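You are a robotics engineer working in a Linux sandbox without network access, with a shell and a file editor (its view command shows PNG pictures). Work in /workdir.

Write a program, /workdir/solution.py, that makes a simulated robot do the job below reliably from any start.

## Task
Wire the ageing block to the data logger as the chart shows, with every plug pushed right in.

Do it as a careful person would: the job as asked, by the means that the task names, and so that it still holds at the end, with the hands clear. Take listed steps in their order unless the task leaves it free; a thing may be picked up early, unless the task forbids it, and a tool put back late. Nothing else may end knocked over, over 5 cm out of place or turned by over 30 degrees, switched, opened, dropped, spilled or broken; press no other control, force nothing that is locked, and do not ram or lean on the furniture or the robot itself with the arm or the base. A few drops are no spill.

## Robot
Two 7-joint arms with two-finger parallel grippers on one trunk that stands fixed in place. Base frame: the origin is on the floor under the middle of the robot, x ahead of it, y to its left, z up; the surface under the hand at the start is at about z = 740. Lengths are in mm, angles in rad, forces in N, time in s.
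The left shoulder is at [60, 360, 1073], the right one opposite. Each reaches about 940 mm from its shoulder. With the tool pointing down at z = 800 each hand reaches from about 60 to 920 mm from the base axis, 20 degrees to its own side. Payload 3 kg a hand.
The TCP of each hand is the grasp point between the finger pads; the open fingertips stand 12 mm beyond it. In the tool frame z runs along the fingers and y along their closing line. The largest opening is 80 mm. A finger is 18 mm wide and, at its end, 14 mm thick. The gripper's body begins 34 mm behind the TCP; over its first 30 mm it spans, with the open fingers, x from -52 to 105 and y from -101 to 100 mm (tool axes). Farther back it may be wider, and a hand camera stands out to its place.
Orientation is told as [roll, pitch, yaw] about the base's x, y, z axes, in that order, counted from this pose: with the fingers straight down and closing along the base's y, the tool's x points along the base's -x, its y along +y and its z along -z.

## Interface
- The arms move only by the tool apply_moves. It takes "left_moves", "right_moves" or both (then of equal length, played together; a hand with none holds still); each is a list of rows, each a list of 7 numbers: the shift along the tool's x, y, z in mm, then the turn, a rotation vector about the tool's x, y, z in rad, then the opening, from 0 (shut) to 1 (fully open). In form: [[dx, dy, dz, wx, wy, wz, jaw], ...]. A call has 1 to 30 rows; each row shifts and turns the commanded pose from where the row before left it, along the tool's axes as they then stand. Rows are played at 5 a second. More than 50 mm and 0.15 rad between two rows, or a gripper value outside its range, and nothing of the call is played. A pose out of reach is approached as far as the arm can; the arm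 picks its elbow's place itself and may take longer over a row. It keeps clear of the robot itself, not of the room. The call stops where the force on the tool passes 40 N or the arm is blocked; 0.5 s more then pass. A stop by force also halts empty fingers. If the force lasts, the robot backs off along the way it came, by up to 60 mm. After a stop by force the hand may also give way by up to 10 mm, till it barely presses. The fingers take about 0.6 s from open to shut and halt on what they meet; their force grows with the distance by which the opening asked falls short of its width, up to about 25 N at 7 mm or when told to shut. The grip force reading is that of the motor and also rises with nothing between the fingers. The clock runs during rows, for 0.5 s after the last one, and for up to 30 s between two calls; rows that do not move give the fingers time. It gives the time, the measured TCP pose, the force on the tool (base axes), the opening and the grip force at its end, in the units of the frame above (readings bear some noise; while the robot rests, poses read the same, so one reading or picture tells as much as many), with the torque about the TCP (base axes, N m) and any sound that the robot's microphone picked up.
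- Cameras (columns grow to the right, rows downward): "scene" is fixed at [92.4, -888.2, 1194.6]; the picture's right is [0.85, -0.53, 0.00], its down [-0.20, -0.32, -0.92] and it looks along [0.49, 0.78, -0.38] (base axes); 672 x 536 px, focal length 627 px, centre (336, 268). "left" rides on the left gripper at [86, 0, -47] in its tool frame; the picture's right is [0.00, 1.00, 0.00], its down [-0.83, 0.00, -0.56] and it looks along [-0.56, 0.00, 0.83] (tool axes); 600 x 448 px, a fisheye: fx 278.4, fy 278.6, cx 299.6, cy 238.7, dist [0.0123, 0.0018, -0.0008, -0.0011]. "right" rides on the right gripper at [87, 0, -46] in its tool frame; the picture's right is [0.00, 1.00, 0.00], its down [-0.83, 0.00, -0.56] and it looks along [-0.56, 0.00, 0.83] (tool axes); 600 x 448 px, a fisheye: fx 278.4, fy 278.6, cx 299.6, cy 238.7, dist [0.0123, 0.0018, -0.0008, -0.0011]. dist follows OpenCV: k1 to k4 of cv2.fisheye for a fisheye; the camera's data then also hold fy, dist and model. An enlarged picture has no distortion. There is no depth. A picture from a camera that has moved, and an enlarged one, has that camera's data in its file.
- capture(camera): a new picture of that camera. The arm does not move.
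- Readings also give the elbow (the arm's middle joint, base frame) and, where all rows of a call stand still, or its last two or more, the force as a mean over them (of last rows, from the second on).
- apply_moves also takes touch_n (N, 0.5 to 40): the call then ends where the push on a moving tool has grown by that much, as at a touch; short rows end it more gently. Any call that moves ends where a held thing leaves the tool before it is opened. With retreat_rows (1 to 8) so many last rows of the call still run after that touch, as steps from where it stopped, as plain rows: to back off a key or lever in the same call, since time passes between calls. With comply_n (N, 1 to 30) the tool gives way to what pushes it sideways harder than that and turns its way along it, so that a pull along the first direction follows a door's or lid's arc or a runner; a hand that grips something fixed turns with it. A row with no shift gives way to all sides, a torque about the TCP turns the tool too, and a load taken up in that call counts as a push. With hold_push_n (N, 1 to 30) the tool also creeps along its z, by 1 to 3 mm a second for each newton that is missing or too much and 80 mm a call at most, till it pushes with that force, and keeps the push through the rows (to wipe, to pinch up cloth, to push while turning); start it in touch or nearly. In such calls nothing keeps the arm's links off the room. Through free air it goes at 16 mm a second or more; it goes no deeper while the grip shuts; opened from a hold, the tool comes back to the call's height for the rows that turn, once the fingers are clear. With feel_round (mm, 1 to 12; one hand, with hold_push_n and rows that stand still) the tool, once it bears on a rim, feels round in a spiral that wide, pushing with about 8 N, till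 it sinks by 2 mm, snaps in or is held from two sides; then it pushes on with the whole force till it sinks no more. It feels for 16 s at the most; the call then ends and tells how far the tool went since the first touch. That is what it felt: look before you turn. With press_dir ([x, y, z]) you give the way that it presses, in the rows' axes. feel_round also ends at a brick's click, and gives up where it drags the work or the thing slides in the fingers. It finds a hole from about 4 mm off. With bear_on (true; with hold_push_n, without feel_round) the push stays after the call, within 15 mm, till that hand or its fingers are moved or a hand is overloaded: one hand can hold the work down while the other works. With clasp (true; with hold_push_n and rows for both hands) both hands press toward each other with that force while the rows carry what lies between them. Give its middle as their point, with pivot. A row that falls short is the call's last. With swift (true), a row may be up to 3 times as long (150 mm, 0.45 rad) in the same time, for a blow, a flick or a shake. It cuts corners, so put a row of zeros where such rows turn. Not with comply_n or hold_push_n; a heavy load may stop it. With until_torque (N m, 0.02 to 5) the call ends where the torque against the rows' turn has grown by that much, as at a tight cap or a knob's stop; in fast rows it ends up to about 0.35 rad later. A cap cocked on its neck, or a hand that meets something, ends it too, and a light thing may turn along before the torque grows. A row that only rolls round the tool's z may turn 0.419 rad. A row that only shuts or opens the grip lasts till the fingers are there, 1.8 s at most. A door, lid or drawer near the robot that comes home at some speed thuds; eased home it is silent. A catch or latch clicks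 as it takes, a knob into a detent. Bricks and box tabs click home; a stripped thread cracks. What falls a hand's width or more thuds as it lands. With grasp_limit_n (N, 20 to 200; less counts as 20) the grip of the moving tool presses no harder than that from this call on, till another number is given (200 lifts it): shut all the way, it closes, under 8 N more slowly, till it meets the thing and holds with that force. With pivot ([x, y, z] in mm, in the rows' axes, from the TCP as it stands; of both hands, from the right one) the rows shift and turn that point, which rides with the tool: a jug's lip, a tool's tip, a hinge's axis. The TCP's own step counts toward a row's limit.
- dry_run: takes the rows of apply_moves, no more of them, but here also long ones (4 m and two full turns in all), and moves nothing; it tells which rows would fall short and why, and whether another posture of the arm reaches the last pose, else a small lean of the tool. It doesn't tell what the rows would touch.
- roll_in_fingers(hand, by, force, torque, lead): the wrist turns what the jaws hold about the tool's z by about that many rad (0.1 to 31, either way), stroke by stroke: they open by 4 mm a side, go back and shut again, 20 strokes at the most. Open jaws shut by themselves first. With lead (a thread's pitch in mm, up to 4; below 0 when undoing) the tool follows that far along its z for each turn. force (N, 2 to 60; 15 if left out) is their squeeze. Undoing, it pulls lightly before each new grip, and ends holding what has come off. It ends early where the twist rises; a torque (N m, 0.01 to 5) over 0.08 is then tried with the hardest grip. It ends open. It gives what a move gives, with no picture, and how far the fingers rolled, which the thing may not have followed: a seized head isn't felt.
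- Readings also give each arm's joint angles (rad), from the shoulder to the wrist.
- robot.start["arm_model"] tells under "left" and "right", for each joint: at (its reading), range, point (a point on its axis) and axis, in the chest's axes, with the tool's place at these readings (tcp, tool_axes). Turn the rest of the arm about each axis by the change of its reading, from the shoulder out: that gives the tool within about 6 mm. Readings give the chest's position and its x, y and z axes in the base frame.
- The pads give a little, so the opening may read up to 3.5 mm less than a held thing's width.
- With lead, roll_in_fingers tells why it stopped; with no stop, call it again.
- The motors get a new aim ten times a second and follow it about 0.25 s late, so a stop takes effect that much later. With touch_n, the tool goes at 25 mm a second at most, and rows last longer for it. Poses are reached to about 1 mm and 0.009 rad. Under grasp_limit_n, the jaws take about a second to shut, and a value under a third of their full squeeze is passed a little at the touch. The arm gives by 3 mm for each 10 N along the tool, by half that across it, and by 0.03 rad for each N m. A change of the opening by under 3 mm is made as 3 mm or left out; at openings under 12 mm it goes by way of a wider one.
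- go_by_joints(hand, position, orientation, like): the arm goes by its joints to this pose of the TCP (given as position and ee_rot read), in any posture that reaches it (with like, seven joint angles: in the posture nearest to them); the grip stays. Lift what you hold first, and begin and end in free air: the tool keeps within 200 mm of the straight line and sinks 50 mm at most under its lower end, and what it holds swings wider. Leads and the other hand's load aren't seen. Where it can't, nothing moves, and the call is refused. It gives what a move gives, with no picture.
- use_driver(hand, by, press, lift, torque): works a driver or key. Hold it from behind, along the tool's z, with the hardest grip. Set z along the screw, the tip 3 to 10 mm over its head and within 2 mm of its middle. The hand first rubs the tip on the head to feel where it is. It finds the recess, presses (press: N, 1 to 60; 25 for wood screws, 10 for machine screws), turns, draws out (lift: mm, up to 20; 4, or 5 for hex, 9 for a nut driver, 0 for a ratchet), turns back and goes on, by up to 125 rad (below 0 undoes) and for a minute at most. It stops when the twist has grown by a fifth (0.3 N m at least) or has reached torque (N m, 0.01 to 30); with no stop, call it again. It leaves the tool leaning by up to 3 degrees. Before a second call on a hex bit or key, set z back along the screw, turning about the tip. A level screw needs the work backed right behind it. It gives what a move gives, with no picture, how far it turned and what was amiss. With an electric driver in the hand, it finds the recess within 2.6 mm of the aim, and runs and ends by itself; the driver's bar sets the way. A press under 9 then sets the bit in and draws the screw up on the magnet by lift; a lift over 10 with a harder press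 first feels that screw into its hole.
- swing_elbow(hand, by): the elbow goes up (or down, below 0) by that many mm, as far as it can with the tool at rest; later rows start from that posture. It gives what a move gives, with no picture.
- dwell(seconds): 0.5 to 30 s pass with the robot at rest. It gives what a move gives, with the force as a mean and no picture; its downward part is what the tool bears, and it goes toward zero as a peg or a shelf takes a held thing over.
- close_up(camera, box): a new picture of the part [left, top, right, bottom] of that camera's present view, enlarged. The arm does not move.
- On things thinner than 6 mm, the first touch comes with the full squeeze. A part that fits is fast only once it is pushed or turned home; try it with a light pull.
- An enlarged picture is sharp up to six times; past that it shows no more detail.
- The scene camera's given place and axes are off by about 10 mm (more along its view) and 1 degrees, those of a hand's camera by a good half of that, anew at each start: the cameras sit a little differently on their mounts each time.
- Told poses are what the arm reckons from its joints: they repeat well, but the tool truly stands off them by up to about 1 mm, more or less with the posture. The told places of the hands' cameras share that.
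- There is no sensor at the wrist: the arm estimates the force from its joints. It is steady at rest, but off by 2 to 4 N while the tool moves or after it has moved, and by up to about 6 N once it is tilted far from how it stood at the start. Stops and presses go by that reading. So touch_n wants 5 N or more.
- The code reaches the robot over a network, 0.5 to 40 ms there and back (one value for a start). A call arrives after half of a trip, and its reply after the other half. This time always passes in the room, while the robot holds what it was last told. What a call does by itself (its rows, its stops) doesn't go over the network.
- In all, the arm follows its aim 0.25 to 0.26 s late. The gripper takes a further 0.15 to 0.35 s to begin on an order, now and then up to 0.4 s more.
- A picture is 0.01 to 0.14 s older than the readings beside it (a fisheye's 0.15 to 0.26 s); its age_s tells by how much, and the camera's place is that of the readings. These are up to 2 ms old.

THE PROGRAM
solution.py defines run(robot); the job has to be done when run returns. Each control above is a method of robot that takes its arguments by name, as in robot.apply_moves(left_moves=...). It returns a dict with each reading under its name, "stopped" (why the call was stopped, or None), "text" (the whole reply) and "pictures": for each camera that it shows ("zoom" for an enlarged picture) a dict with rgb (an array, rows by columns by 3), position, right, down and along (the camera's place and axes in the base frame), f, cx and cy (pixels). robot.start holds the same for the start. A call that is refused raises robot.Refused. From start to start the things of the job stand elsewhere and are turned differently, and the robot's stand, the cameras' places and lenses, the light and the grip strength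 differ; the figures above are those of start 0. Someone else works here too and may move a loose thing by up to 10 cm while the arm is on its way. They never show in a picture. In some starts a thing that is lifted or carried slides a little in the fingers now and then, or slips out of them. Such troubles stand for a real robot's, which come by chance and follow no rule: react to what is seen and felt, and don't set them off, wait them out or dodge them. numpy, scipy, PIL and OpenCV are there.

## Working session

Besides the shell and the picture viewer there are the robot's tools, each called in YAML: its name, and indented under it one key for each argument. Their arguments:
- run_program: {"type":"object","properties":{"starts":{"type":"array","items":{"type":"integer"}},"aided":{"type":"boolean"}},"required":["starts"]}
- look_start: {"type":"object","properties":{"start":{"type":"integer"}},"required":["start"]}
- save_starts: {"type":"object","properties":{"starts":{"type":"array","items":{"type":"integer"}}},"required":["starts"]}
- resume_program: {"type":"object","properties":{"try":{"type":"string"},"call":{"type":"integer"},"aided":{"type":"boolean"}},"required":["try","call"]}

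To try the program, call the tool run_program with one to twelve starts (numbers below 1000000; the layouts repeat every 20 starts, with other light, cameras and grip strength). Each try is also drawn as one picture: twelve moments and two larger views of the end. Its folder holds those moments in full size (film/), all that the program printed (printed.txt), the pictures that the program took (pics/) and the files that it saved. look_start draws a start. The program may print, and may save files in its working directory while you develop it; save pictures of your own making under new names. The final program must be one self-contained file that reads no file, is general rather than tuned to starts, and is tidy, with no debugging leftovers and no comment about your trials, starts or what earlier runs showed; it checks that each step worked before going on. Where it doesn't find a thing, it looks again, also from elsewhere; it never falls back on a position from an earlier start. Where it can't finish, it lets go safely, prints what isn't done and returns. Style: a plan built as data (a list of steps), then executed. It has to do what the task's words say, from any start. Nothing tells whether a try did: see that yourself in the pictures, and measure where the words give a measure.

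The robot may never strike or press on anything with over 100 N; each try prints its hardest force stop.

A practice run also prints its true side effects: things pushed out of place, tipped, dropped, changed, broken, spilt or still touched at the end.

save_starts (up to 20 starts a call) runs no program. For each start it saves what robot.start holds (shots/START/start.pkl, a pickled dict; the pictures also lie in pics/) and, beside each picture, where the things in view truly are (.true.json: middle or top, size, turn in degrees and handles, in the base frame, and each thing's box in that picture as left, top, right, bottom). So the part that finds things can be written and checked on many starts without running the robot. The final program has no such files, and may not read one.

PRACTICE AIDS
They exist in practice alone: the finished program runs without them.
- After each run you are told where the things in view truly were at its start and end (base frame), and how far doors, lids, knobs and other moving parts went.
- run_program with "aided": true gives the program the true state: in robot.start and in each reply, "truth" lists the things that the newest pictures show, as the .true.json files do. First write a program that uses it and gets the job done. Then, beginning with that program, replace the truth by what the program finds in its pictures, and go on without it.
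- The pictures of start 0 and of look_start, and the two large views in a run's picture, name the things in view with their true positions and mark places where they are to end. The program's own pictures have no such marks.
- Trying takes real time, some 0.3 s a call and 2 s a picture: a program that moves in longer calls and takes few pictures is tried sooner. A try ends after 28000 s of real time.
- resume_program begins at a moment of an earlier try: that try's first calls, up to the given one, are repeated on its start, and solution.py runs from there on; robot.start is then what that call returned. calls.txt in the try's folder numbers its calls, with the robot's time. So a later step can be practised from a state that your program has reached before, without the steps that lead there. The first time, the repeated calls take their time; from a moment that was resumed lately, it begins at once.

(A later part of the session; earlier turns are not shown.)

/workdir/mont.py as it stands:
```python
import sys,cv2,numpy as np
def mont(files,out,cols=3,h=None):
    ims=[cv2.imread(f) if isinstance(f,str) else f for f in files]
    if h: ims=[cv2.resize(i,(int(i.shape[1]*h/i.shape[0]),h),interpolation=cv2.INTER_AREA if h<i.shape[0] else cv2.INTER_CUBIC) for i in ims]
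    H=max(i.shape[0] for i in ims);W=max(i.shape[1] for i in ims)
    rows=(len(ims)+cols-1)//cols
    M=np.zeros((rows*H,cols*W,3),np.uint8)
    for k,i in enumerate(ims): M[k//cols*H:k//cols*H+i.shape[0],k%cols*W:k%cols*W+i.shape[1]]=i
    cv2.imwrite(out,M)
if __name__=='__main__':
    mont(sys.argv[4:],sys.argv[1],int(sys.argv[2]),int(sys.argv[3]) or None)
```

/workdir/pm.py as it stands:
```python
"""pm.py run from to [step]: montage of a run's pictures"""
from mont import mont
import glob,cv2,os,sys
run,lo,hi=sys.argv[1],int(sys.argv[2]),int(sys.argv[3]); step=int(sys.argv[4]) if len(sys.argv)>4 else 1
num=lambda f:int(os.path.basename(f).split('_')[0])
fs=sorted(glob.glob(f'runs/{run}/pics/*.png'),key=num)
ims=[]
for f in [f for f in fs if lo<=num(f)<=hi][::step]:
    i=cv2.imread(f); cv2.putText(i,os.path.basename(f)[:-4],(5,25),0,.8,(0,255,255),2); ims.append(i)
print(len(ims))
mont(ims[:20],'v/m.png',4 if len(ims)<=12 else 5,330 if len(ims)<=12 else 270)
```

```bash
cd /workdir; cmp core.py solution.py; cmp solution.py runs/058_start227/solution.py; grep -n -i -E "open\(|pickle|import |truth|debug|trial|earlier|imwrite|\.save|start [0-9]|TODO" solution.py; grep -n "print(" solution.py; sed -n 1780,2025p solution.py
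```

```text
6:from collections import deque
7:from dataclasses import dataclass, replace
8:from itertools import islice, product
10:import cv2
11:import numpy as np
12:from scipy.optimize import least_squares
13:from scipy.spatial.transform import Rotation
894:            print(f"the {self.name} arm keeps its posture: {refusal}")
1040:                print(f"a cord hangs on a finger of the {hand.name} hand")
1130:                print("chart:", *(f"{cell}-{colour}-{channel}" for colour, (cell, channel) in self.wiring.items()))
1920:                    print(f"the {self.plugged.pop(socket)} plug is no longer in socket {socket}")
1922:                    print(f"the plug in socket {socket} stands out by {gap:.0f} mm")
1983:        print(f"{' '.join(step)}: {trouble}")
2025:    print("not done: " + "; ".join(undone) if undone else "done: every plug snapped in and is seen in its socket")
                         key=lambda hold: abs(hold[0] - line) + 1.5 * abs(hold[1]) + abs(hold[2]) / 5)
        for side, lean, depth, yaw in choices:
            tips = 47 * np.abs(leftward(yaw))
            pose = hand.fitted(Pose(at_height(logger.centre + depth * forward + side * left, BOX_HEIGHT + 14),
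                                    logger.heading + yaw, lean))
            if pose is None or abs(depth) + tips[0] > 48 or abs(side) + tips[1] > 93:
                continue
            over = pose.shifted(35 * UP)
            route = [over.shifted(hand.side * 220 * left + 30 * UP), over, pose]
            if (hand.fitted(over) and least_gap(hand.solids(pose, FULL_OPENING), taken) > HAND_GAP
                    and least_gap(pose.solids(FULL_OPENING)[:4], obstacles) > 5
                    and all(least_gap(hand.solids(step, FULL_OPENING), taken) > HAND_GAP
                            and least_gap(step.solids(FULL_OPENING), obstacles) > 5
                            for step in hand.path(route[:2], 40, 30))):
                yield route

    def hold_logger(self, hand, socket):
        """Press the logger down with one hand; returns that hand's way back, or None if it has no room."""
        for aside, over, pose in islice(self.holds(hand, socket), 12):
            if hand.manages([aside, over, pose]):
                hand.move(aside, over, pose.shifted(10 * UP), opening=FULL_OPENING)
                hand.feel(pose.shifted(-6 * UP), stride=3, touch_n=8)
                hand.bear_down(HOLD_FORCE)
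                return [over, aside, hand.home]
        return None

    def insert(self, socket):
        for lean in LEANS:
            if not self.held:
                return
            if lean is None:
                self.level()
            else:
                self.offer(socket, lean)
        if self.held:
            raise Trouble(f"the {self.held[1].colour} plug did not go into socket {socket}")

    def sight(self, hand, box):
        """See exactly where a box is, past the plug in the hand."""
        start = hand.pose
        for left, rise in ((0, 22), (45, 30), (-45, 30), (0, 0), (0, 55)):
            hand.move(start.shifted(left * leftward(box.heading) + rise * UP), stride=25, settle=2)
            if self.note_boxes(hand.look(), box):
                return
        raise Trouble(f"the {box.name} is not where it was")

    def offer(self, socket, lean):
        """Bring the held plug up to its socket and have one go at pushing it home."""
        grip, _ = self.held
        self.carry(self.seat(socket, gap=60))
        self.sight(grip.hand, self.box_of(socket))
        home, way = grip.on(self.seat(socket)), ahead(self.box_of(socket).heading)
        if home is None or self.elbow_room(self.logger, [socket])[0] < LEAST_ROOM - 1:
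            raise Trouble(f"the hand no longer gets to socket {socket}")
        gate = replace(home, lean=home.lean + lean).shifted(-38 * way)
        grip.hand.move(gate.at(CARRY_HEIGHT), gate.shifted(15 * UP), gate, gate.shifted(16 * way), stride=10, settle=1)
        self.press(socket)

    def press(self, socket, entered=False):
        """Push the held plug home.  It is let go if it snaps in or sticks, and drawn back if it doesn't."""
        grip, plug = self.held
        hand, helper, way = grip.hand, self.other(grip.hand), ahead(self.box_of(socket).heading)
        way_back = None
        if socket in self.logger.sockets:
            self.logger_start = self.logger_start or self.logger
            way_back = self.hold_logger(helper, socket)
        if not entered:
            hand.feel_for_hole(way)
            gap = (grip.pose(self.seat(socket)).position - hand.tool[0]) @ way
            entered = gap < 8 or gap < PIN_LENGTH and "sank" in (hand.reply["stopped"] or "")
        snapped = entered and self.push_home(hand, way, PUSHES if way_back or self.may_give(socket) else PUSHES[:1])
        if snapped or self.sticks(hand, way):
            self.plugged[socket], self.held = plug.colour, None
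            if not snapped:
                self.proud[socket] = 2 * SEATED_GAP
            self.let_go(hand, way)
        else:
            hand.move(hand.pose.shifted(-16 * way), stride=8)
        if way_back:
            helper.move(*way_back)
            helper.unwind()

    def may_give(self, socket):
        """Whether the box may be pushed again; a logger that nobody holds slides away before a jammed plug."""
        if socket in self.block.sockets:
            return True
        logger = self.logger.pushed(0, (self.logger.socket(socket) - self.logger.middle)[1], 7)
        return (self.elbow_room(logger, [socket])[0] > LEAST_ROOM
                and logger.centre[0] - self.logger_start.centre[0] < PUSH_LIMIT / 2)

    @staticmethod
    def push_home(hand, way, depths):
        """Short pushes from where the pins have entered, till the plug snaps in or something else gives way."""
        start = hand.pose
        for depth in depths:
            if (hand.heard("snap") or (hand.tool[0] - start.position) @ way > 9
                    or hand.feel(start.shifted(depth * way), stride=20, settle=1)):
                break
        return hand.heard("snap")

    @staticmethod
    def sticks(hand, way):
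        """Whether the socket holds the plug against a short pull."""
        hand.move(hand.eased(way).shifted(-14 * way), stride=5, settle=2)
        return hand.reading("force") @ way > 10

    @staticmethod
    def let_go(hand, way):
        hand.move(hand.eased(way), settle=1)
        hand.set_opening(RELEASE_OPENING)
        hand.move(hand.pose.shifted(40 * UP - 8 * way), stride=12)

    def gaps(self, box, back, lean):
        """For the sockets of a box in which the right plug is seen: how far it stands out."""
        hand = self.hand_for(box.middle)
        pose = Pose(at_height(box.middle - back * ahead(box.heading), 160), box.heading, lean)
        view = self.look_from(hand, pose, opening=FULL_OPENING)
        if not self.note_boxes(view, box):
            self.relocate(hand, box)
            return {}
        gaps = {}
        for socket in set(box.sockets) & set(self.plugged):
            seat = self.seat(socket, self.plugged[socket])
            plug, contrast = fit_plug(view, likeness(view.rgb / hand.shade, seat.colour),
                                      self.seat(socket, seat.colour, 4), (6, 0.5, 0.2, 1, 1))
            if contrast > 0.12:
                gaps[socket] = (seat.centre - plug.centre) @ seat.axes[:, 0]
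        return gaps

    def inspect(self):
        """Look along both socket rows; a plug that is in doubt is looked at from elsewhere too."""
        for sockets in (self.block.sockets, self.logger.sockets):
            gaps = {socket: np.inf for socket in sockets if socket in self.plugged}
            for back, lean in ((70, 15), (40, 0), (100, 25)):
                if any(gap > SEATED_GAP for gap in gaps.values()):
                    for socket, gap in self.gaps(self.box_of(sockets[0]), back, lean).items():
                        gaps[socket] = min(gaps[socket], gap)
            for socket, gap in gaps.items():
                self.proud.pop(socket, None)
                if gap == np.inf:
                    print(f"the {self.plugged.pop(socket)} plug is no longer in socket {socket}")
                elif gap > SEATED_GAP:
                    print(f"the plug in socket {socket} stands out by {gap:.0f} mm")
                    self.proud[socket] = gap

    def recover(self):
        """Put back whatever a hand still holds, bring both hands clear and see where the logger is."""
        holder = self.held and self.held[0].hand
        if holder and holder.width < PLUG_HEIGHT - 3:
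            self.held = holder = None
        for hand in self.hands.values():
            hand.unlock()
            if hand is not holder:
                if hand.opening == 0 and hand.width > 1.0:
                    hand.set_opening(hand.width + 6)
                hand.feel(hand.pose.at(max(CHECK_HEIGHT, hand.pose.position[2] - TABLE)), stride=15)
                self.park(hand)
        if holder:
            holder.feel(replace(holder.pose.shifted(-20 * ahead(holder.pose.yaw)), roll=0.0), stride=10)
            self.put_down(self.held[1])
        if self.wiring:
            self.relocate(self.hands["right"], self.logger)

    def withdraw(self):
        """Bring the hands clear; a plug that could not be put back is set down where it is."""
        if self.held:
            hand, self.held = self.held[0].hand, None
            hand.feel(hand.pose.at(GRIP_HEIGHT), stride=10, touch_n=7)
            hand.set_opening(hand.width + 9)
        for hand in self.hands.values():
            self.park(hand)


# ---------------------------------------------------------------- the plan

SURVEY = [("calibrate", "left"), ("calibrate", "right"), ("study_chart",), ("survey_leads",)]
CHECKS = [("restore_logger",), ("inspect",)]
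REMEDIES = [("recover",), ("recover",), ("withdraw",)]
ROUNDS, TRIES = 4, 3
PATIENCE = 2400.0       # seconds after which no further plug is begun


def wiring_steps(bench):
    """The leads nearest the boxes go first, each to the nearer box first.

    A lead that lies crosswise goes first to the box behind its plugs, or its bend would swing off the table.
    """
    def order(connection):
        colour, socket = connection
        plug, *_ = bench.lying.get(colour) or [Plug(colour, bench.forecourt + [0, 999, 0], 0.0)]
        way = bench.seat(socket).centre - plug.centre
        return (abs(plug.centre[1] - bench.forecourt[1]), colour,
                way @ ahead(plug.heading) if abs(plug.heading) > 50 else np.linalg.norm(way))

    return [("connect", *connection) for connection in sorted(bench.unfinished(), key=order)]


def works(bench, step):
    name, *arguments = step
    try:
        getattr(bench, name)(*arguments)
        return True
    except (Trouble, bench.refusal) as trouble:
        print(f"{' '.join(step)}: {trouble}")
        return False


def attempt(bench, step):
    """Carry out one step, tidying up after each failure; tells whether it worked."""
    for _ in range(TRIES):
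        if works(bench, step):
            return True
        for remedy in REMEDIES:
            if works(bench, remedy):
                break
    return False


def wire(bench):
    """Go through the plan till every plug is seen to be in; returns what is left undone."""
    for step in SURVEY:
        if not attempt(bench, step):
            return [f"nothing is wired, as the step '{' '.join(step)}' failed"]
    plan = wiring_steps(bench)
    for _ in range(ROUNDS):
        failed = []
        while bench.clock < PATIENCE:
            step = next((step for step in plan if step[1:] in bench.unfinished() and step not in failed), None)
            if step is None:
                break
            if not attempt(bench, step):
                failed.append(step)
            attempt(bench, ("heed_sounds",))
        undone = [f"the step '{step[0]}' failed" for step in CHECKS if not attempt(bench, step)]
        undone += [f"the {colour} plug is not right in socket {socket}" for colour, socket in bench.unfinished()]
        if not undone or bench.clock > PATIENCE:
            break
    return undone


def run(robot):
    bench = Wirer(robot)
    undone = wire(bench)
    if not attempt(bench, ("withdraw",)):
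        undone.append("the hands are not clear")
    print("not done: " + "; ".join(undone) if undone else "done: every plug snapped in and is seen in its socket")
```

```bash
cd /workdir; ls runs/058_start239/film runs/058_start226/film; cat runs/058_start226/printed.txt; ls runs/058_start239/pics | grep png | wc -l; python - <<'EOF'
import cv2,numpy as np
ims=[]
for s in (224,231,220,221,225,226,228,232,233,236,239,227):
    import glob
    fs=sorted(glob.glob(f'runs/058_start{s}/film/*.png'))
    i=cv2.imread(f'runs/058_start{s}/film.png')[400:600,960:1280]
    i=cv2.resize(i,None,fx=1.4,fy=1.4); cv2.putText(i,str(s),(5,60),0,.7,(0,255,255),2); ims.append(i)
cv2.imwrite('v/ends.png',np.vstack([np.hstack(ims[k:k+3]) for k in range(0,12,3)]))
EOF
```

```text
runs/058_start226/film:
00_0s.png
01_50s.png
02_76s.png
03_121s.png
04_159s.png
05_226s.png
06_286s.png
07_405s.png
08_500s.png
09_698s.png
10_820s.png
11_947s.png

runs/058_start239/film:
00_0s.png
01_43s.png
02_85s.png
03_129s.png
04_188s.png
05_273s.png
06_432s.png
07_598s.png
08_781s.png
09_920s.png
10_1075s.png
11_1197s.png
chart: A-red-2 B-yellow-1 C-green-4 D-blue-5 E-black-3
connect blue 5: the right arm stopped: stopped in row 4 (left hand): the force on the tool passed its limit at 40 N (the readings are from after the stop); the commanded pose is now the measured one
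done: every plug snapped in and is seen in its socket
116
```

View /workdir/v/ends.png

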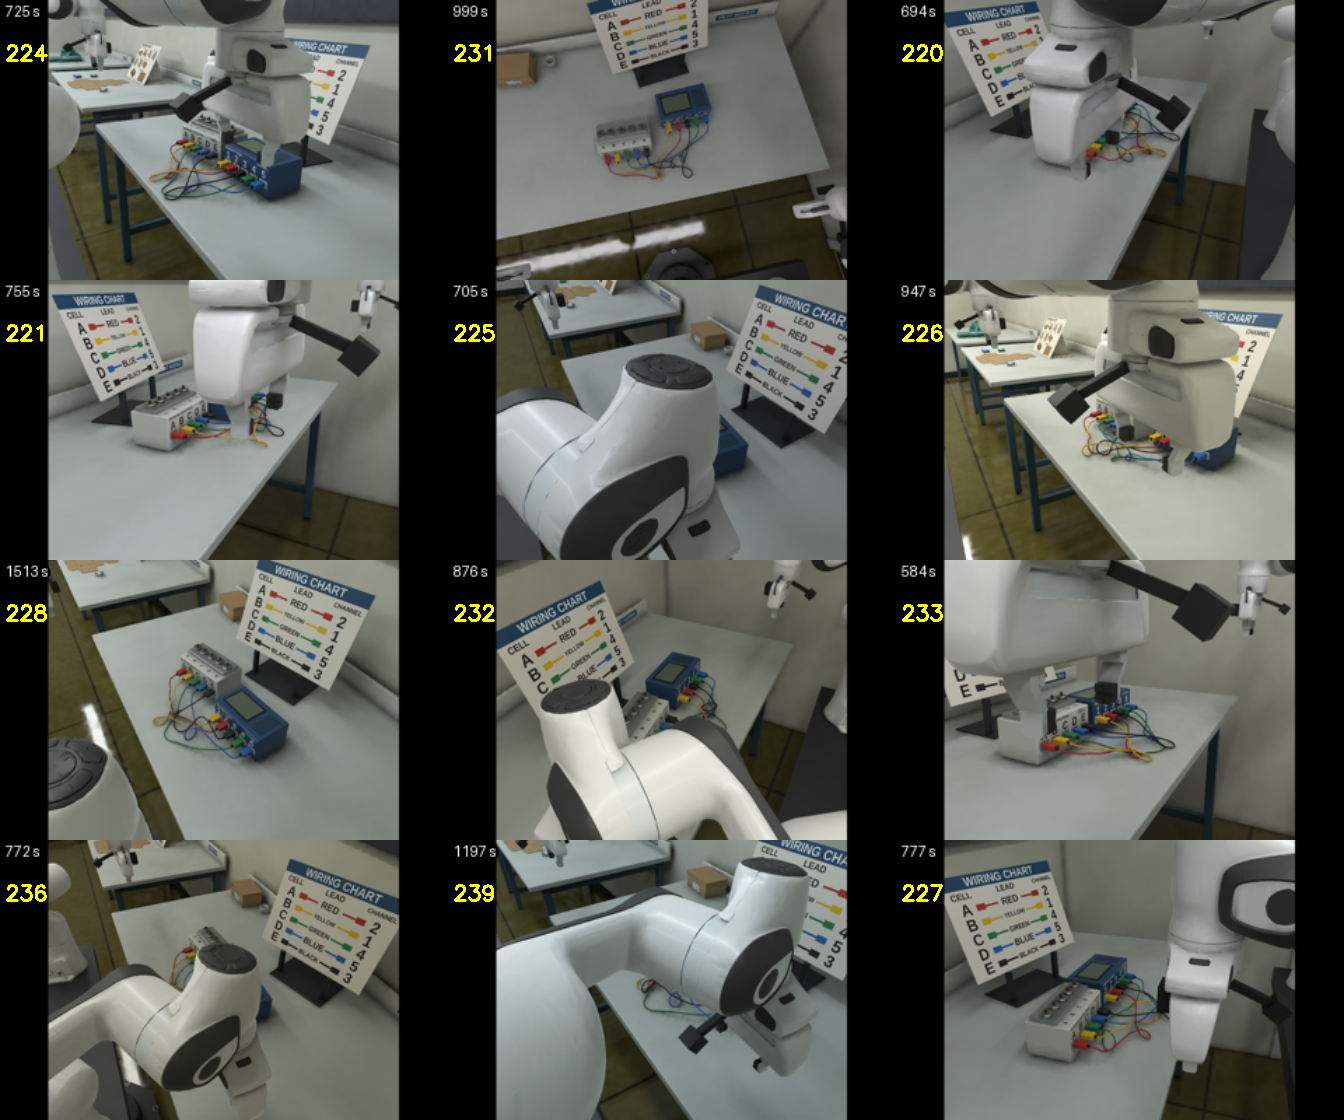

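View /workdir/runs/058_start226/film.png

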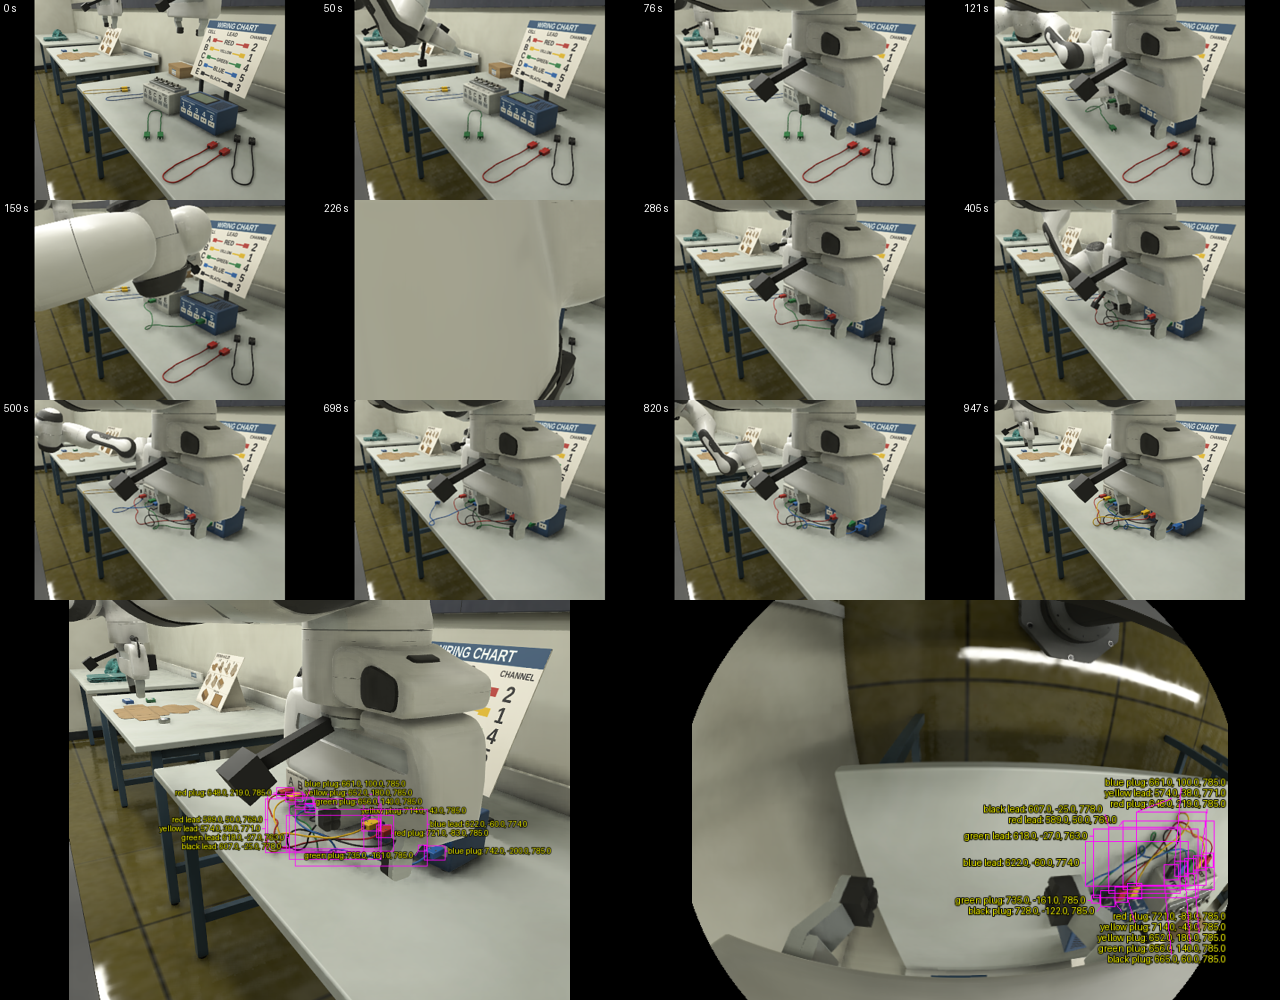

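```bash
cd /workdir
cp solution.py good058.py; cp -r src src_058; ls runs/058_start228/pics | grep png | tr '\n' ' '; cat src/g_fetch.py
```

```text
000_left.png 000_right.png 000_scene.png 005_left.png 007_left.png 010_left.png 012_left.png 014_left.png 020_right.png 022_right.png 025_right.png 027_right.png 029_right.png 032_zoom.png 038_left.png 043_right.png 048_left.png 052_left.png 056_left.png 064_left.png 075_left.png 077_left.png 081_left.png 088_left.png 097_left.png 101_right.png 108_right.png 113_left.png 116_left.png 123_left.png 133_left.png 135_left.png 139_left.png 144_left.png 158_left.png 160_left.png 164_right.png 171_right.png 187_right.png 189_right.png 193_right.png 208_right.png 210_right.png 215_left.png 221_left.png 249_left.png 263_left.png 269_right.png 273_left.png 278_right.png 292_right.png 294_right.png 299_left.png 305_left.png 332_left.png 335_right.png 338_right.png 343_left.png 349_left.png 358_left.png 362_right.png 365_right.png 369_left.png 373_right.png 377_left.png 381_left.png 386_right.png 391_right.png 394_right.png 397_right.png 407_left.png 411_right.png 415_left.png 418_left.png 431_left.png 435_right.png 440_left.png 444_right.png 448_right.png 456_right.png 459_right.png 462_right.png 466_left.png 470_right.png 473_right.png 483_right.png 485_right.png 489_left.png 492_left.png 499_left.png 505_right.png 507_right.png 513_right.png 515_right.png 522_right.png 525_right.png 528_right.png 537_right.png 539_right.png 542_right.png 550_right.png 554_right.png 557_right.png 560_right.png 564_left.png 571_left.png 575_right.png 578_right.png 581_right.png 596_left.png 600_right.png 604_left.png 610_left.png 620_left.png 622_left.png 625_left.png 631_left.png 640_left.png 642_left.png 645_left.png 653_left.png 668_left.png 671_right.png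 677_right.png 681_left.png 684_right.png 687_right.png 690_right.png 698_right.png 701_right.png 704_right.png 707_right.png 721_left.png 725_right.png 728_right.png 736_right.png 739_right.png 742_right.png 745_right.png 754_right.png 757_right.png 760_right.png 768_right.png 772_right.png 775_left.png 778_right.png 781_right.png 784_right.png 798_right.png 800_right.png 804_right.png 818_right.png 820_right.png 823_right.png 831_right.png 834_right.png 837_right.png 840_right.png 850_left.png 854_right.png 857_right.png 863_right.png 871_right.png 874_left.png 877_right.png 
# ---------------------------------------------------------------- getting hold of a plug

GRIP_HEIGHT = 16.2      # of the TCP over the face that a plug lies on
GRIP_OPENING, PINCH_OPENING, PASS_OPENING = 29.0, 16.0, 44.0
HOVER = 85.0
PULL_HEIGHT = 26.0      # pinching fingers pass over loose plugs
PINCH_LITTER = 24       # square mm; among other cords a pinch misses, or hooks one of them
CARRY_HEIGHT = 125.0    # a held plug passes over the logger
CORD_SPAN = 400.0       # how far a plug may be taken from the other one's socket
MEETING_HEIGHT = 200.0
MEETING_REACH = 480.0   # the hands need this much room before the trunk to meet


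@dataclass
class Grip:
    """A way to hold a plug from above.  The default one, on a flat plug, is the one for plugging in."""
    hand: Hand
    about: float = 0.0      # the hand's yaw from the plug's heading
    lean: float = 20.0
    forward: float = -7.0   # the TCP from the middle of the plug's body
    skew: float = 0.0       # by how much the shutting fingers turn the plug

    @property
    def opening(self):
        return GRIP_OPENING + 0.45 * abs(self.skew)

    @property
    def squared(self):
        return replace(self, skew=0.0)

    def pose(self, plug, roll=0.0):
        up = -tool_axes(plug.heading, 0.0, roll)[:, 2]
        position = plug.centre + self.forward * ahead(plug.heading) + (GRIP_HEIGHT - plug.half[2]) * up
        return Pose(position, plug.heading + self.about + self.skew, self.lean, -roll if self.about else roll)

    def on(self, plug):
        """The hand's pose; None if it is out of reach."""
        return self.hand.fitted(self.pose(plug))


def nose_grips(hand):
    """Grips on the broad faces of a plug's front, which leave its sides free for the other hand."""
    return [Grip(hand, 0.0, -20.0, 16.0), Grip(hand, 180.0, 20.0, 16.0)]


def carrying_grips(hand):
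    """The square grips, then those that get at a plug by a wall: at one end, leaning far and askew."""
    square = [Grip(hand, 0.0, 0.0, 0.0), Grip(hand), Grip(hand, 180.0, 0.0, 0.0), Grip(hand, 180.0, 20.0, 7.0)]
    return square + [Grip(hand, about, 28.0, forward, skew) for skew in (0, 12, -12, 22, -22, 32, -32)
                     for about, forward in ((180.0, 18.0), (0.0, -12.0))]


def holds_plug(hand, on_side=False):
    """Whether the shut fingers stand as far apart as a plug is broad."""
    return abs(hand.width + 0.7 - (PLUG_HEIGHT if on_side else PLUG_WIDTH)) < 1.4


def trailed(plug, length, start, end):
    """Where a plug comes to lie when its cord, held `length` from it, is drawn from `start` to `end`."""
    def following(point, leader, slack):
        way = at_height(point, 0) - at_height(leader, 0)
        return point - way * max(0.0, 1.0 - slack / (np.linalg.norm(way) + 1e-9))

    back = PLUG_LENGTH / 2 + RELIEF_LENGTH
    centre, tail = plug.centre, plug.point(-back)
    for point in np.linspace(start, end, 12):
        tail = following(tail, point, length - back)
        centre = following(centre, tail, back)
    return Plug(plug.colour, centre, bearing(centre - tail)).lying()


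class Fetcher(Bench):
    """The skills that get a plug off the table into a hand."""

    def __init__(self, robot):
        super().__init__(robot)
        self.held = None        # (grip, the plug as it was picked up) while a hand holds one
        self.snags = []         # places on the table where a grip has failed
        self.felt = None        # a plug that the fingers found to lie otherwise than it looked
        self.goes = 0           # how often the present plug has been gone for

    def fetch(self, colour, socket, placers):
        """Get a plug of this colour into the first of the grips `placers` that can take it to the socket."""
        seat = self.seat(socket, gap=-8)
        for _ in range(6):
            table, plugs = self.find_plugs(colour)
            if not plugs:
                self.reel_in(colour)
                continue
            plugs = sorted(map(self.as_felt, plugs), key=lambda plug: np.linalg.norm(plug.centre - seat.centre))
            allowed, self.goes = 16 + 25 * self.goes, self.goes + 1
            plugs_free = [plug for plug in plugs if not self.snagged(plug.centre)]
            for placer, plug in product(placers, plugs_free):
                for grip in nose_grips(self.other(placer.hand)) if plug.on_side else [placer]:
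                    if (self.in_the_way(table, grip, plug) < allowed and self.can_take(grip, plug, 4.0)
                            and self.can_bring(grip, plug, self.meeting(plug) if plug.on_side else seat)):
                        self.pick(grip, plug)
                        if plug.on_side:
                            self.hand_over(placer)
                        return
            if not self.relay(table, plugs_free, placers[0]):
                self.draw_out(plugs, placers[0])
        raise Trouble(f"no {colour} plug could be brought within reach")

    def as_felt(self, plug):
        known = self.felt and np.linalg.norm((plug.centre - self.felt.centre)[:2]) < 12
        return plug.lying(self.felt.on_side) if known else plug

    @staticmethod
    def in_the_way(table, grip, plug):
        """The area of cords where the fingers come down beside a plug; infinite if anything bulkier lies there."""
        pose, free = grip.pose(plug), table.empty | table.taken_by(plug)
        anything, bulky = (
            table.outside(layer, pose.position + 9 * pose.axes[:, 2], pose.yaw, 26, grip.opening + 31)
            for layer in (free, ~reshaped(~free, -8)))
        return anything if bulky < 12 else np.inf

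    def snagged(self, point):
        return any(np.linalg.norm((point - snag)[:2]) < 8 for snag in self.snags)

    def can_take(self, grip, plug, margin):
        """Whether a hand reaches a plug on the table and has room there."""
        pose = grip.on(plug)
        return bool(pose and grip.hand.fitted(pose.at(CARRY_HEIGHT))
                    and self.clearance([pose, pose.shifted(40 * UP)], grip.opening) > margin)

    def can_bring(self, grip, plug, place):
        start, end = grip.on(plug), grip.squared.on(place)
        return bool(end) and self.manages(grip.hand, start.shifted(HOVER * UP), start, *self.haul(start, end), end)

    def tethered(self, colour, point, slack=0.0):
        """Whether a point is too far from the socket that holds the lead's other plug."""
        return any(np.linalg.norm(point - self.seat(socket).centre) > CORD_SPAN - slack
                   for socket, held in self.plugged.items() if held == colour)

    def pick(self, grip, plug):
        """Look at the plug once more from just above it, then take it."""
        hand = grip.hand
        view = self.look_from(hand, grip.on(plug).shifted(HOVER * UP), opening=grip.opening)
        seen, contrast = fit_plug(view, likeness(view.rgb / hand.shade, plug.colour), plug, (3, 3, 0, 5, 0))
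        pose = grip.on(seen)
        self.snags.append(plug.centre)
        if contrast < 0.15 or pose is None:
            raise Trouble(f"the {plug.colour} plug is no longer where it was seen")
        hand.move(pose.shifted(25 * UP), stride=15)
        hand.feel(pose, stride=5, touch_n=7, settle=1)
        if hand.tool[0][2] > pose.position[2] + 3.5:
            raise Trouble(f"the fingers met something above the {plug.colour} plug")
        hand.set_opening(0)
        if not (hand.width > PLUG_HEIGHT - 2 if grip.skew else holds_plug(hand, plug.on_side)):
            width = hand.width
            if holds_plug(hand, not plug.on_side) and not self.felt:
                self.felt = seen.lying(not plug.on_side)
                self.snags.pop()
            hand.set_opening(max(GRIP_OPENING, width + 4))
            raise Trouble(f"the fingers shut to {width:.0f} mm, not as on the {plug.colour} plug that was seen")
        self.snags.pop()
        self.held, self.felt = (grip.squared, seen), None
        self.lying[plug.colour] = [other for other in self.lying[plug.colour]
                                   if np.linalg.norm(other.centre - plug.centre) > 15]
        if grip.skew:   # the wall may have kept it from turning
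            hand.move(pose.shifted(2 * UP - 12 * ahead(pose.yaw)), stride=6, settle=1)

    def haul(self, start, end):
        """The stations that take a held plug from one pose to over another, round the front of the boxes."""
        start, end = start.at(CARRY_HEIGHT), end.at(CARRY_HEIGHT)
        lane = min(box.middle[0] for box in self.boxes) - 130
        back, over = (pose.shifted([min(0.0, lane - pose.position[0]), 0, 0]) for pose in (start, end))
        for route in ([start, end], [start, back, end]):
            poses = [pose for here, there in zip(route, route[1:]) for pose in here.steps_to(there, 20)]
            if self.clearance([pose.shifted(25 * (ahead(pose.yaw) - UP)) for pose in poses], PLUG_WIDTH) > 5:
                return route
        return [start, back, over, end]

    def carry(self, place):
        """Bring the held plug to over a place."""
        grip, plug = self.held
        if grip.on(place) is None:
            raise Trouble(f"the {grip.hand.name} hand does not reach where the {plug.colour} plug is to go")
        grip.hand.move(*self.haul(grip.hand.pose, grip.on(place)), stride=25, settle=2)
        if grip.hand.width < PLUG_HEIGHT - 3:
            raise Trouble(f"the {plug.colour} plug has left the fingers")

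    @staticmethod
    def lay_down(hand, pose):
        """Let go on the table, and open wide on the way up so that no cord stays caught between the fingers."""
        hand.feel(pose.shifted(25 * UP), stride=15)
        hand.feel(pose, stride=5, touch_n=7)
        hand.set_opening(max(hand.width + 9, 26))
        hand.move(hand.pose.shifted(50 * UP), stride=20)
        hand.move(hand.pose.shifted(30 * UP), opening=FULL_OPENING, settle=3)

    def put_down(self, spot):
        grip, plug = self.held
        spot = spot.lying(plug.on_side)
        self.lying[spot.colour].insert(0, spot)
        self.carry(spot)
        self.held = None
        self.lay_down(grip.hand, grip.on(spot).shifted(UP))

    def relay(self, table, plugs, taker):
        """Move a plug, held any way round, to a bare spot where `taker` works; tells whether that could be done."""
        grips = [grip for pair in zip(*map(carrying_grips, (taker.hand, self.other(taker.hand)))) for grip in pair]
        holds = [(self.in_the_way(table, grip, plug) + 3 * rank, grip, plug)
                 for (rank, grip), plug in product(enumerate(grips), plugs) if self.can_take(grip, plug, 2.5)]
        holds = sorted((hold for hold in holds if hold[0] < np.inf), key=lambda hold: hold[0])[:8]
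        table = holds and self.map_round(self.forecourt)
        if not table:
            return False
        spots = [Plug(plugs[0].colour, self.forecourt + [forward, left, 0], heading).lying()
                 for forward, left, heading in product(range(-90, 91, 18), range(-340, 341, 20), (-30, 0, 30))]
        spots.sort(key=lambda spot: 4 * table.outside(table.bare, spot.centre, spot.heading, 64, 68)
                   + table.outside(table.bare, spot.centre, spot.heading, 110, 100)
                   + 4 * abs(spot.heading) + np.linalg.norm(spot.centre - plugs[0].centre))
        spots = list(islice((spot for spot in spots if not self.tethered(spot.colour, spot.centre)
                             and self.can_take(taker, spot, 20.0)), 150))
        for _, grip, plug in holds:
            turners = nose_grips(self.other(taker.hand)) if plug.on_side else [taker]
            for spot in islice((spot for spot in spots if self.can_take(grip.squared, spot, 10.0)
                                and any(self.can_take(turner, spot, 10.0) for turner in turners)), 3):
                if self.can_bring(grip, plug, spot) and (grip.hand is taker.hand or self.can_bring(taker, spot, spot)):
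                    self.pick(grip, plug)
                    self.put_down(spot)
                    return True
        return False

    # ------------------------------------------------------------ from hand to hand

    def meeting(self, plug):
        """The place in the air where both hands take hold of a plug."""
        x, y, _ = self.forecourt
        return replace(plug, centre=at_height((max(x, MEETING_REACH), y), MEETING_HEIGHT), heading=0.0)

    def at_meeting(self, grip, plug):
        """A hand's pose there.  Each is rolled to its own side, so that the two stand at right angles."""
        return replace(grip.pose(self.meeting(plug), -45.0 * grip.hand.side), yaw=-grip.about * grip.hand.side)

    @staticmethod
    def aside(hand, pose):
        """A station between a hand's home and its pose at the meeting place."""
        return replace(pose.shifted([0, 260 * hand.side, 80]), roll=pose.roll / 2)

    def join(self, taker):
        """Bring the held plug to the meeting place, where the other hand takes hold of it too."""
        giver, plug = self.held
        self.carry(replace(plug, centre=self.forecourt, heading=0.0))
        giver.hand.move(giver.on(self.meeting(plug)), self.at_meeting(giver, plug), stride=25)
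        pose = self.at_meeting(taker, replace(plug, on_side=not plug.on_side))
        taker.hand.move(self.aside(taker.hand, pose), pose.backed(80), pose.backed(35), opening=PASS_OPENING)
        stopped = taker.hand.feel(pose, stride=5, touch_n=9, settle=1)
        if not stopped:
            taker.hand.set_opening(0)
        if stopped or not PLUG_HEIGHT - 2 < taker.hand.width < PLUG_WIDTH + 2:
            self.part(taker.hand)
            raise Trouble(f"the {taker.hand.name} hand did not get hold of the {plug.colour} plug in the other one")

    def part(self, leaver):
        """One hand lets go at the meeting place and leaves; the other one rights itself."""
        leaver.set_opening(PASS_OPENING)
        pose = leaver.pose
        leaver.move(pose.backed(80), stride=20)
        leaver.move(self.aside(leaver, pose), leaver.home)
        leaver.unwind()
        keeper = self.other(leaver)
        keeper.move(replace(keeper.pose, roll=0.0))

    def hand_over(self, taker):
        """A plug that lay on its side is flat in the hand that takes it from the side."""
        giver, plug = self.held
        self.join(taker)
        self.held = taker, Plug(plug.colour, self.forecourt, 0.0).lying()
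        self.part(giver.hand)
        self.check_hold()

    def level(self):
        """The other hand squares the plug by its broad faces while the fingers take a new hold."""
        hand = self.held[0].hand
        self.join(nose_grips(self.other(hand))[0])
        hand.set_opening(GRIP_OPENING)
        hand.set_opening(0)
        self.part(self.other(hand))
        self.check_hold()

    def check_hold(self):
        grip, plug = self.held
        if not holds_plug(grip.hand):
            raise Trouble(f"the {plug.colour} plug does not lie square in the {grip.hand.name} hand")

    # ------------------------------------------------------------ by the cord

    def pinches(self, table, course):
        """(cost, hand, pose, length of cord up to the plug, its heading there) for places to pinch a cord."""
        free = table.bare | table.under(course)
        for index in range(3, len(course), 2):
            (point, heading), length = course[index], 32 + 6 * index
            for hand in self.hands.values() if not self.snagged(point) else ():
                for skew, about, lean in product((0, -25, 25, -45, 45), (0, 180), (0, 20)):
                    pose = hand.fitted(Pose(at_height(point, 13.5 + lean / 10), heading + skew + about, lean))
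                    if pose and self.clearance([pose, pose.shifted(40 * UP)], PINCH_OPENING) > 5:
                        litter = table.outside(free, point, pose.yaw, 24, PINCH_OPENING + 30)
                        if litter <= PINCH_LITTER:
                            yield abs(skew) + 2 * litter, hand, pose, length, heading
                        break

    def awkwardness(self, table, free, spot, taker):
        """How badly a plug would lie at a spot."""
        room = min(30.0, self.clearance([taker.pose(spot)], GRIP_OPENING))
        reach = 0 if taker.on(spot) else 40 if Grip(self.other(taker.hand)).on(spot) else 100
        return (5 * (30 - room) + reach + table.outside(free, spot.centre, spot.heading, 60, 70) / 6
                + table.outside(table.top, spot.centre - [50, 0, 0], 0, 100, 100) / 15)

    def can_pull_to(self, hand, end):
        fitted = hand.fitted(end)
        return fitted and abs(fitted.yaw - end.yaw) < 1 and end.position[0] > 260 and self.clearance([end], 0) > 4

    def pulls(self, table, plug, taker):
        """(cost, hand, stations, spot): for the best few pinches, the straight pulls that do most good."""
        course = table.cord(plug)[:50]
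        free = table.bare | table.taken_by(plug) | table.under(course[:40])

        def rated(cost, hand, pinch, length, heading):
            for turn in range(-150, 181, 30):
                for distance in range(40, 281, 30):
                    end = pinch.at(PULL_HEIGHT).shifted(-distance * ahead(heading + turn))
                    if not self.can_pull_to(hand, end) or self.tethered(plug.colour, end.position, length - 40):
                        break
                    spot = trailed(plug, length, pinch.position, end.position)
                    if np.linalg.norm(spot.centre - plug.centre) > 25:
                        effort = cost + 0.3 * length + 0.4 * (distance + abs(turn))
                        yield (effort + self.awkwardness(table, free, spot, taker),
                               hand, [pinch, pinch.at(PULL_HEIGHT), end], spot)

        pinches = sorted(self.pinches(table, course), key=lambda pinch: pinch[0] + 0.3 * pinch[3])
        best = (sorted(rated(*pinch), key=lambda pull: pull[0])[:2] for pinch in pinches)
        return [pull for pulls in islice(filter(None, best), 8) for pull in pulls]

    def rakes(self, table, plug, taker):
        """(cost, hand, stations, spot): strokes of the shut fingers that draw a plug along by its side or its pins."""
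        free = table.bare | table.taken_by(plug)
        passable = ~reshaped(~(free | table.hidden), -8)
        starts = [(plug.point(-8) + (22 + abs(skew) / 5) * ahead(plug.heading + side + skew), side + skew, abs(skew))
                  for side, skew in product((90, -90), range(-30, 31, 10))]
        starts += [(plug.point(44) + left * leftward(plug.heading), 0, 20) for left in (-6, 0, 6)]
        for hand, (point, turn, cost), distance in product(self.hands.values(), starts, (70, 100)):
            way = ahead(plug.heading + turn)
            start = hand.fitted(Pose(at_height(point, 20), plug.heading + turn, 20))
            if start and not self.snagged(start.position) and self.clearance([start, start.shifted(40 * UP)], 0) > 2:
                end, spot = start.shifted(-distance * way), replace(plug, centre=plug.centre - (distance - 7) * way)
                if self.can_pull_to(hand, end) and not self.tethered(plug.colour, spot.centre):
                    litter = (table.outside(free | table.hidden, start.position + 4 * way, start.yaw, 22, 32)
                              + table.outside(passable, (plug.centre + spot.centre) / 2, start.yaw, distance, 20))
                    yield (120 + cost + litter / 2 + 0.4 * distance + self.awkwardness(table, free, spot, taker),
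                           hand, [start, end], spot)

    def draw_out(self, plugs, taker):
        """Bring a plug that the hands cannot get at toward the open."""
        table = self.map_round(plugs[0].centre - [70, 0, 0])
        ways = [(*way, skill) for plug in plugs if table
                for planner, skill in ((self.pulls, self.pull), (self.rakes, self.rake))
                for way in planner(table, plug, taker)]
        for _, hand, stations, spot, skill in sorted(ways, key=lambda way: way[0]):
            if skill(hand, *stations):
                self.lying[spot.colour] = [spot]
                return
        self.snags.clear()
        raise Trouble(f"the {plugs[0].colour} lead lies where the hands get at neither plug nor cord")

    def reel_in(self, colour):
        """Follow a lead from its socket to where it goes out of sight, and draw that part before the boxes."""
        seats = [self.seat(socket, colour) for socket, held in self.plugged.items() if held == colour]
        table = seats and self.map_round(seats[0].centre - [140, 0, 0])
        course = table.cord(seats[0]) if table else []
        pulls = []
        for cost, hand, pinch, length, _ in self.pinches(table, course) if course else ():
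            for forward, left in product(range(-20, 61, 20), range(-400, 401, 25)):
                end = replace(pinch, position=at_height(self.forecourt + [forward, left, 0], 60))
                x, y, _ = end.position - pinch.position
                gain, span = max(x, -x / 2) + 0.3 * abs(y), np.linalg.norm(end.position - seats[0].centre)
                if length > 6 * len(course) - 90 and gain > 50 and span < length - 25:
                    pulls.append((cost / 4 - gain, hand, pinch, end))
        for _, hand, pinch, end in sorted(pulls, key=lambda pull: pull[0])[:60]:
            if self.can_pull_to(hand, end.at(17)) and self.pull(hand, pinch, pinch.at(60).shifted([20, 0, 0]), end):
                return
        raise Trouble(f"no loose {colour} plug was found")

    def reach_down(self, hand, opening, start, *stations):
        """Bring the fingers down to the table for a stroke; tells whether the arm can make that stroke."""
        if not self.manages(hand, start.shifted(HOVER * UP), start, *stations):
            return False
        self.snags.append(start.position)
        self.travel(hand, start.shifted(HOVER * UP), opening=opening)
        hand.move(start.shifted(20 * UP), stride=12)
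        hand.feel(start, stride=5, touch_n=7)
        return True

    def pull(self, hand, pinch, *stations):
        """Pinch a cord and take it through some stations; tells whether the arm could do that."""
        if not self.reach_down(hand, PINCH_OPENING, pinch, *stations):
            return False
        hand.set_opening(0)
        if hand.width > 1.0:
            hand.feel(*stations, stride=15, touch_n=9)
        self.lay_down(hand, hand.pose.at(17))
        return True

    def rake(self, hand, start, end):
        if not self.reach_down(hand, 0, start, end):
            return False
        if hand.tool[0][2] < start.position[2] + 3:
            hand.feel(end, stride=15, touch_n=9)
        hand.move(hand.pose.shifted(10 * ahead(start.yaw) + 5 * UP), hand.pose.shifted(HOVER * UP), stride=20)
        return True
```

```bash
cd /workdir; python pm.py 058_start228 671 787
```

```text
26
```

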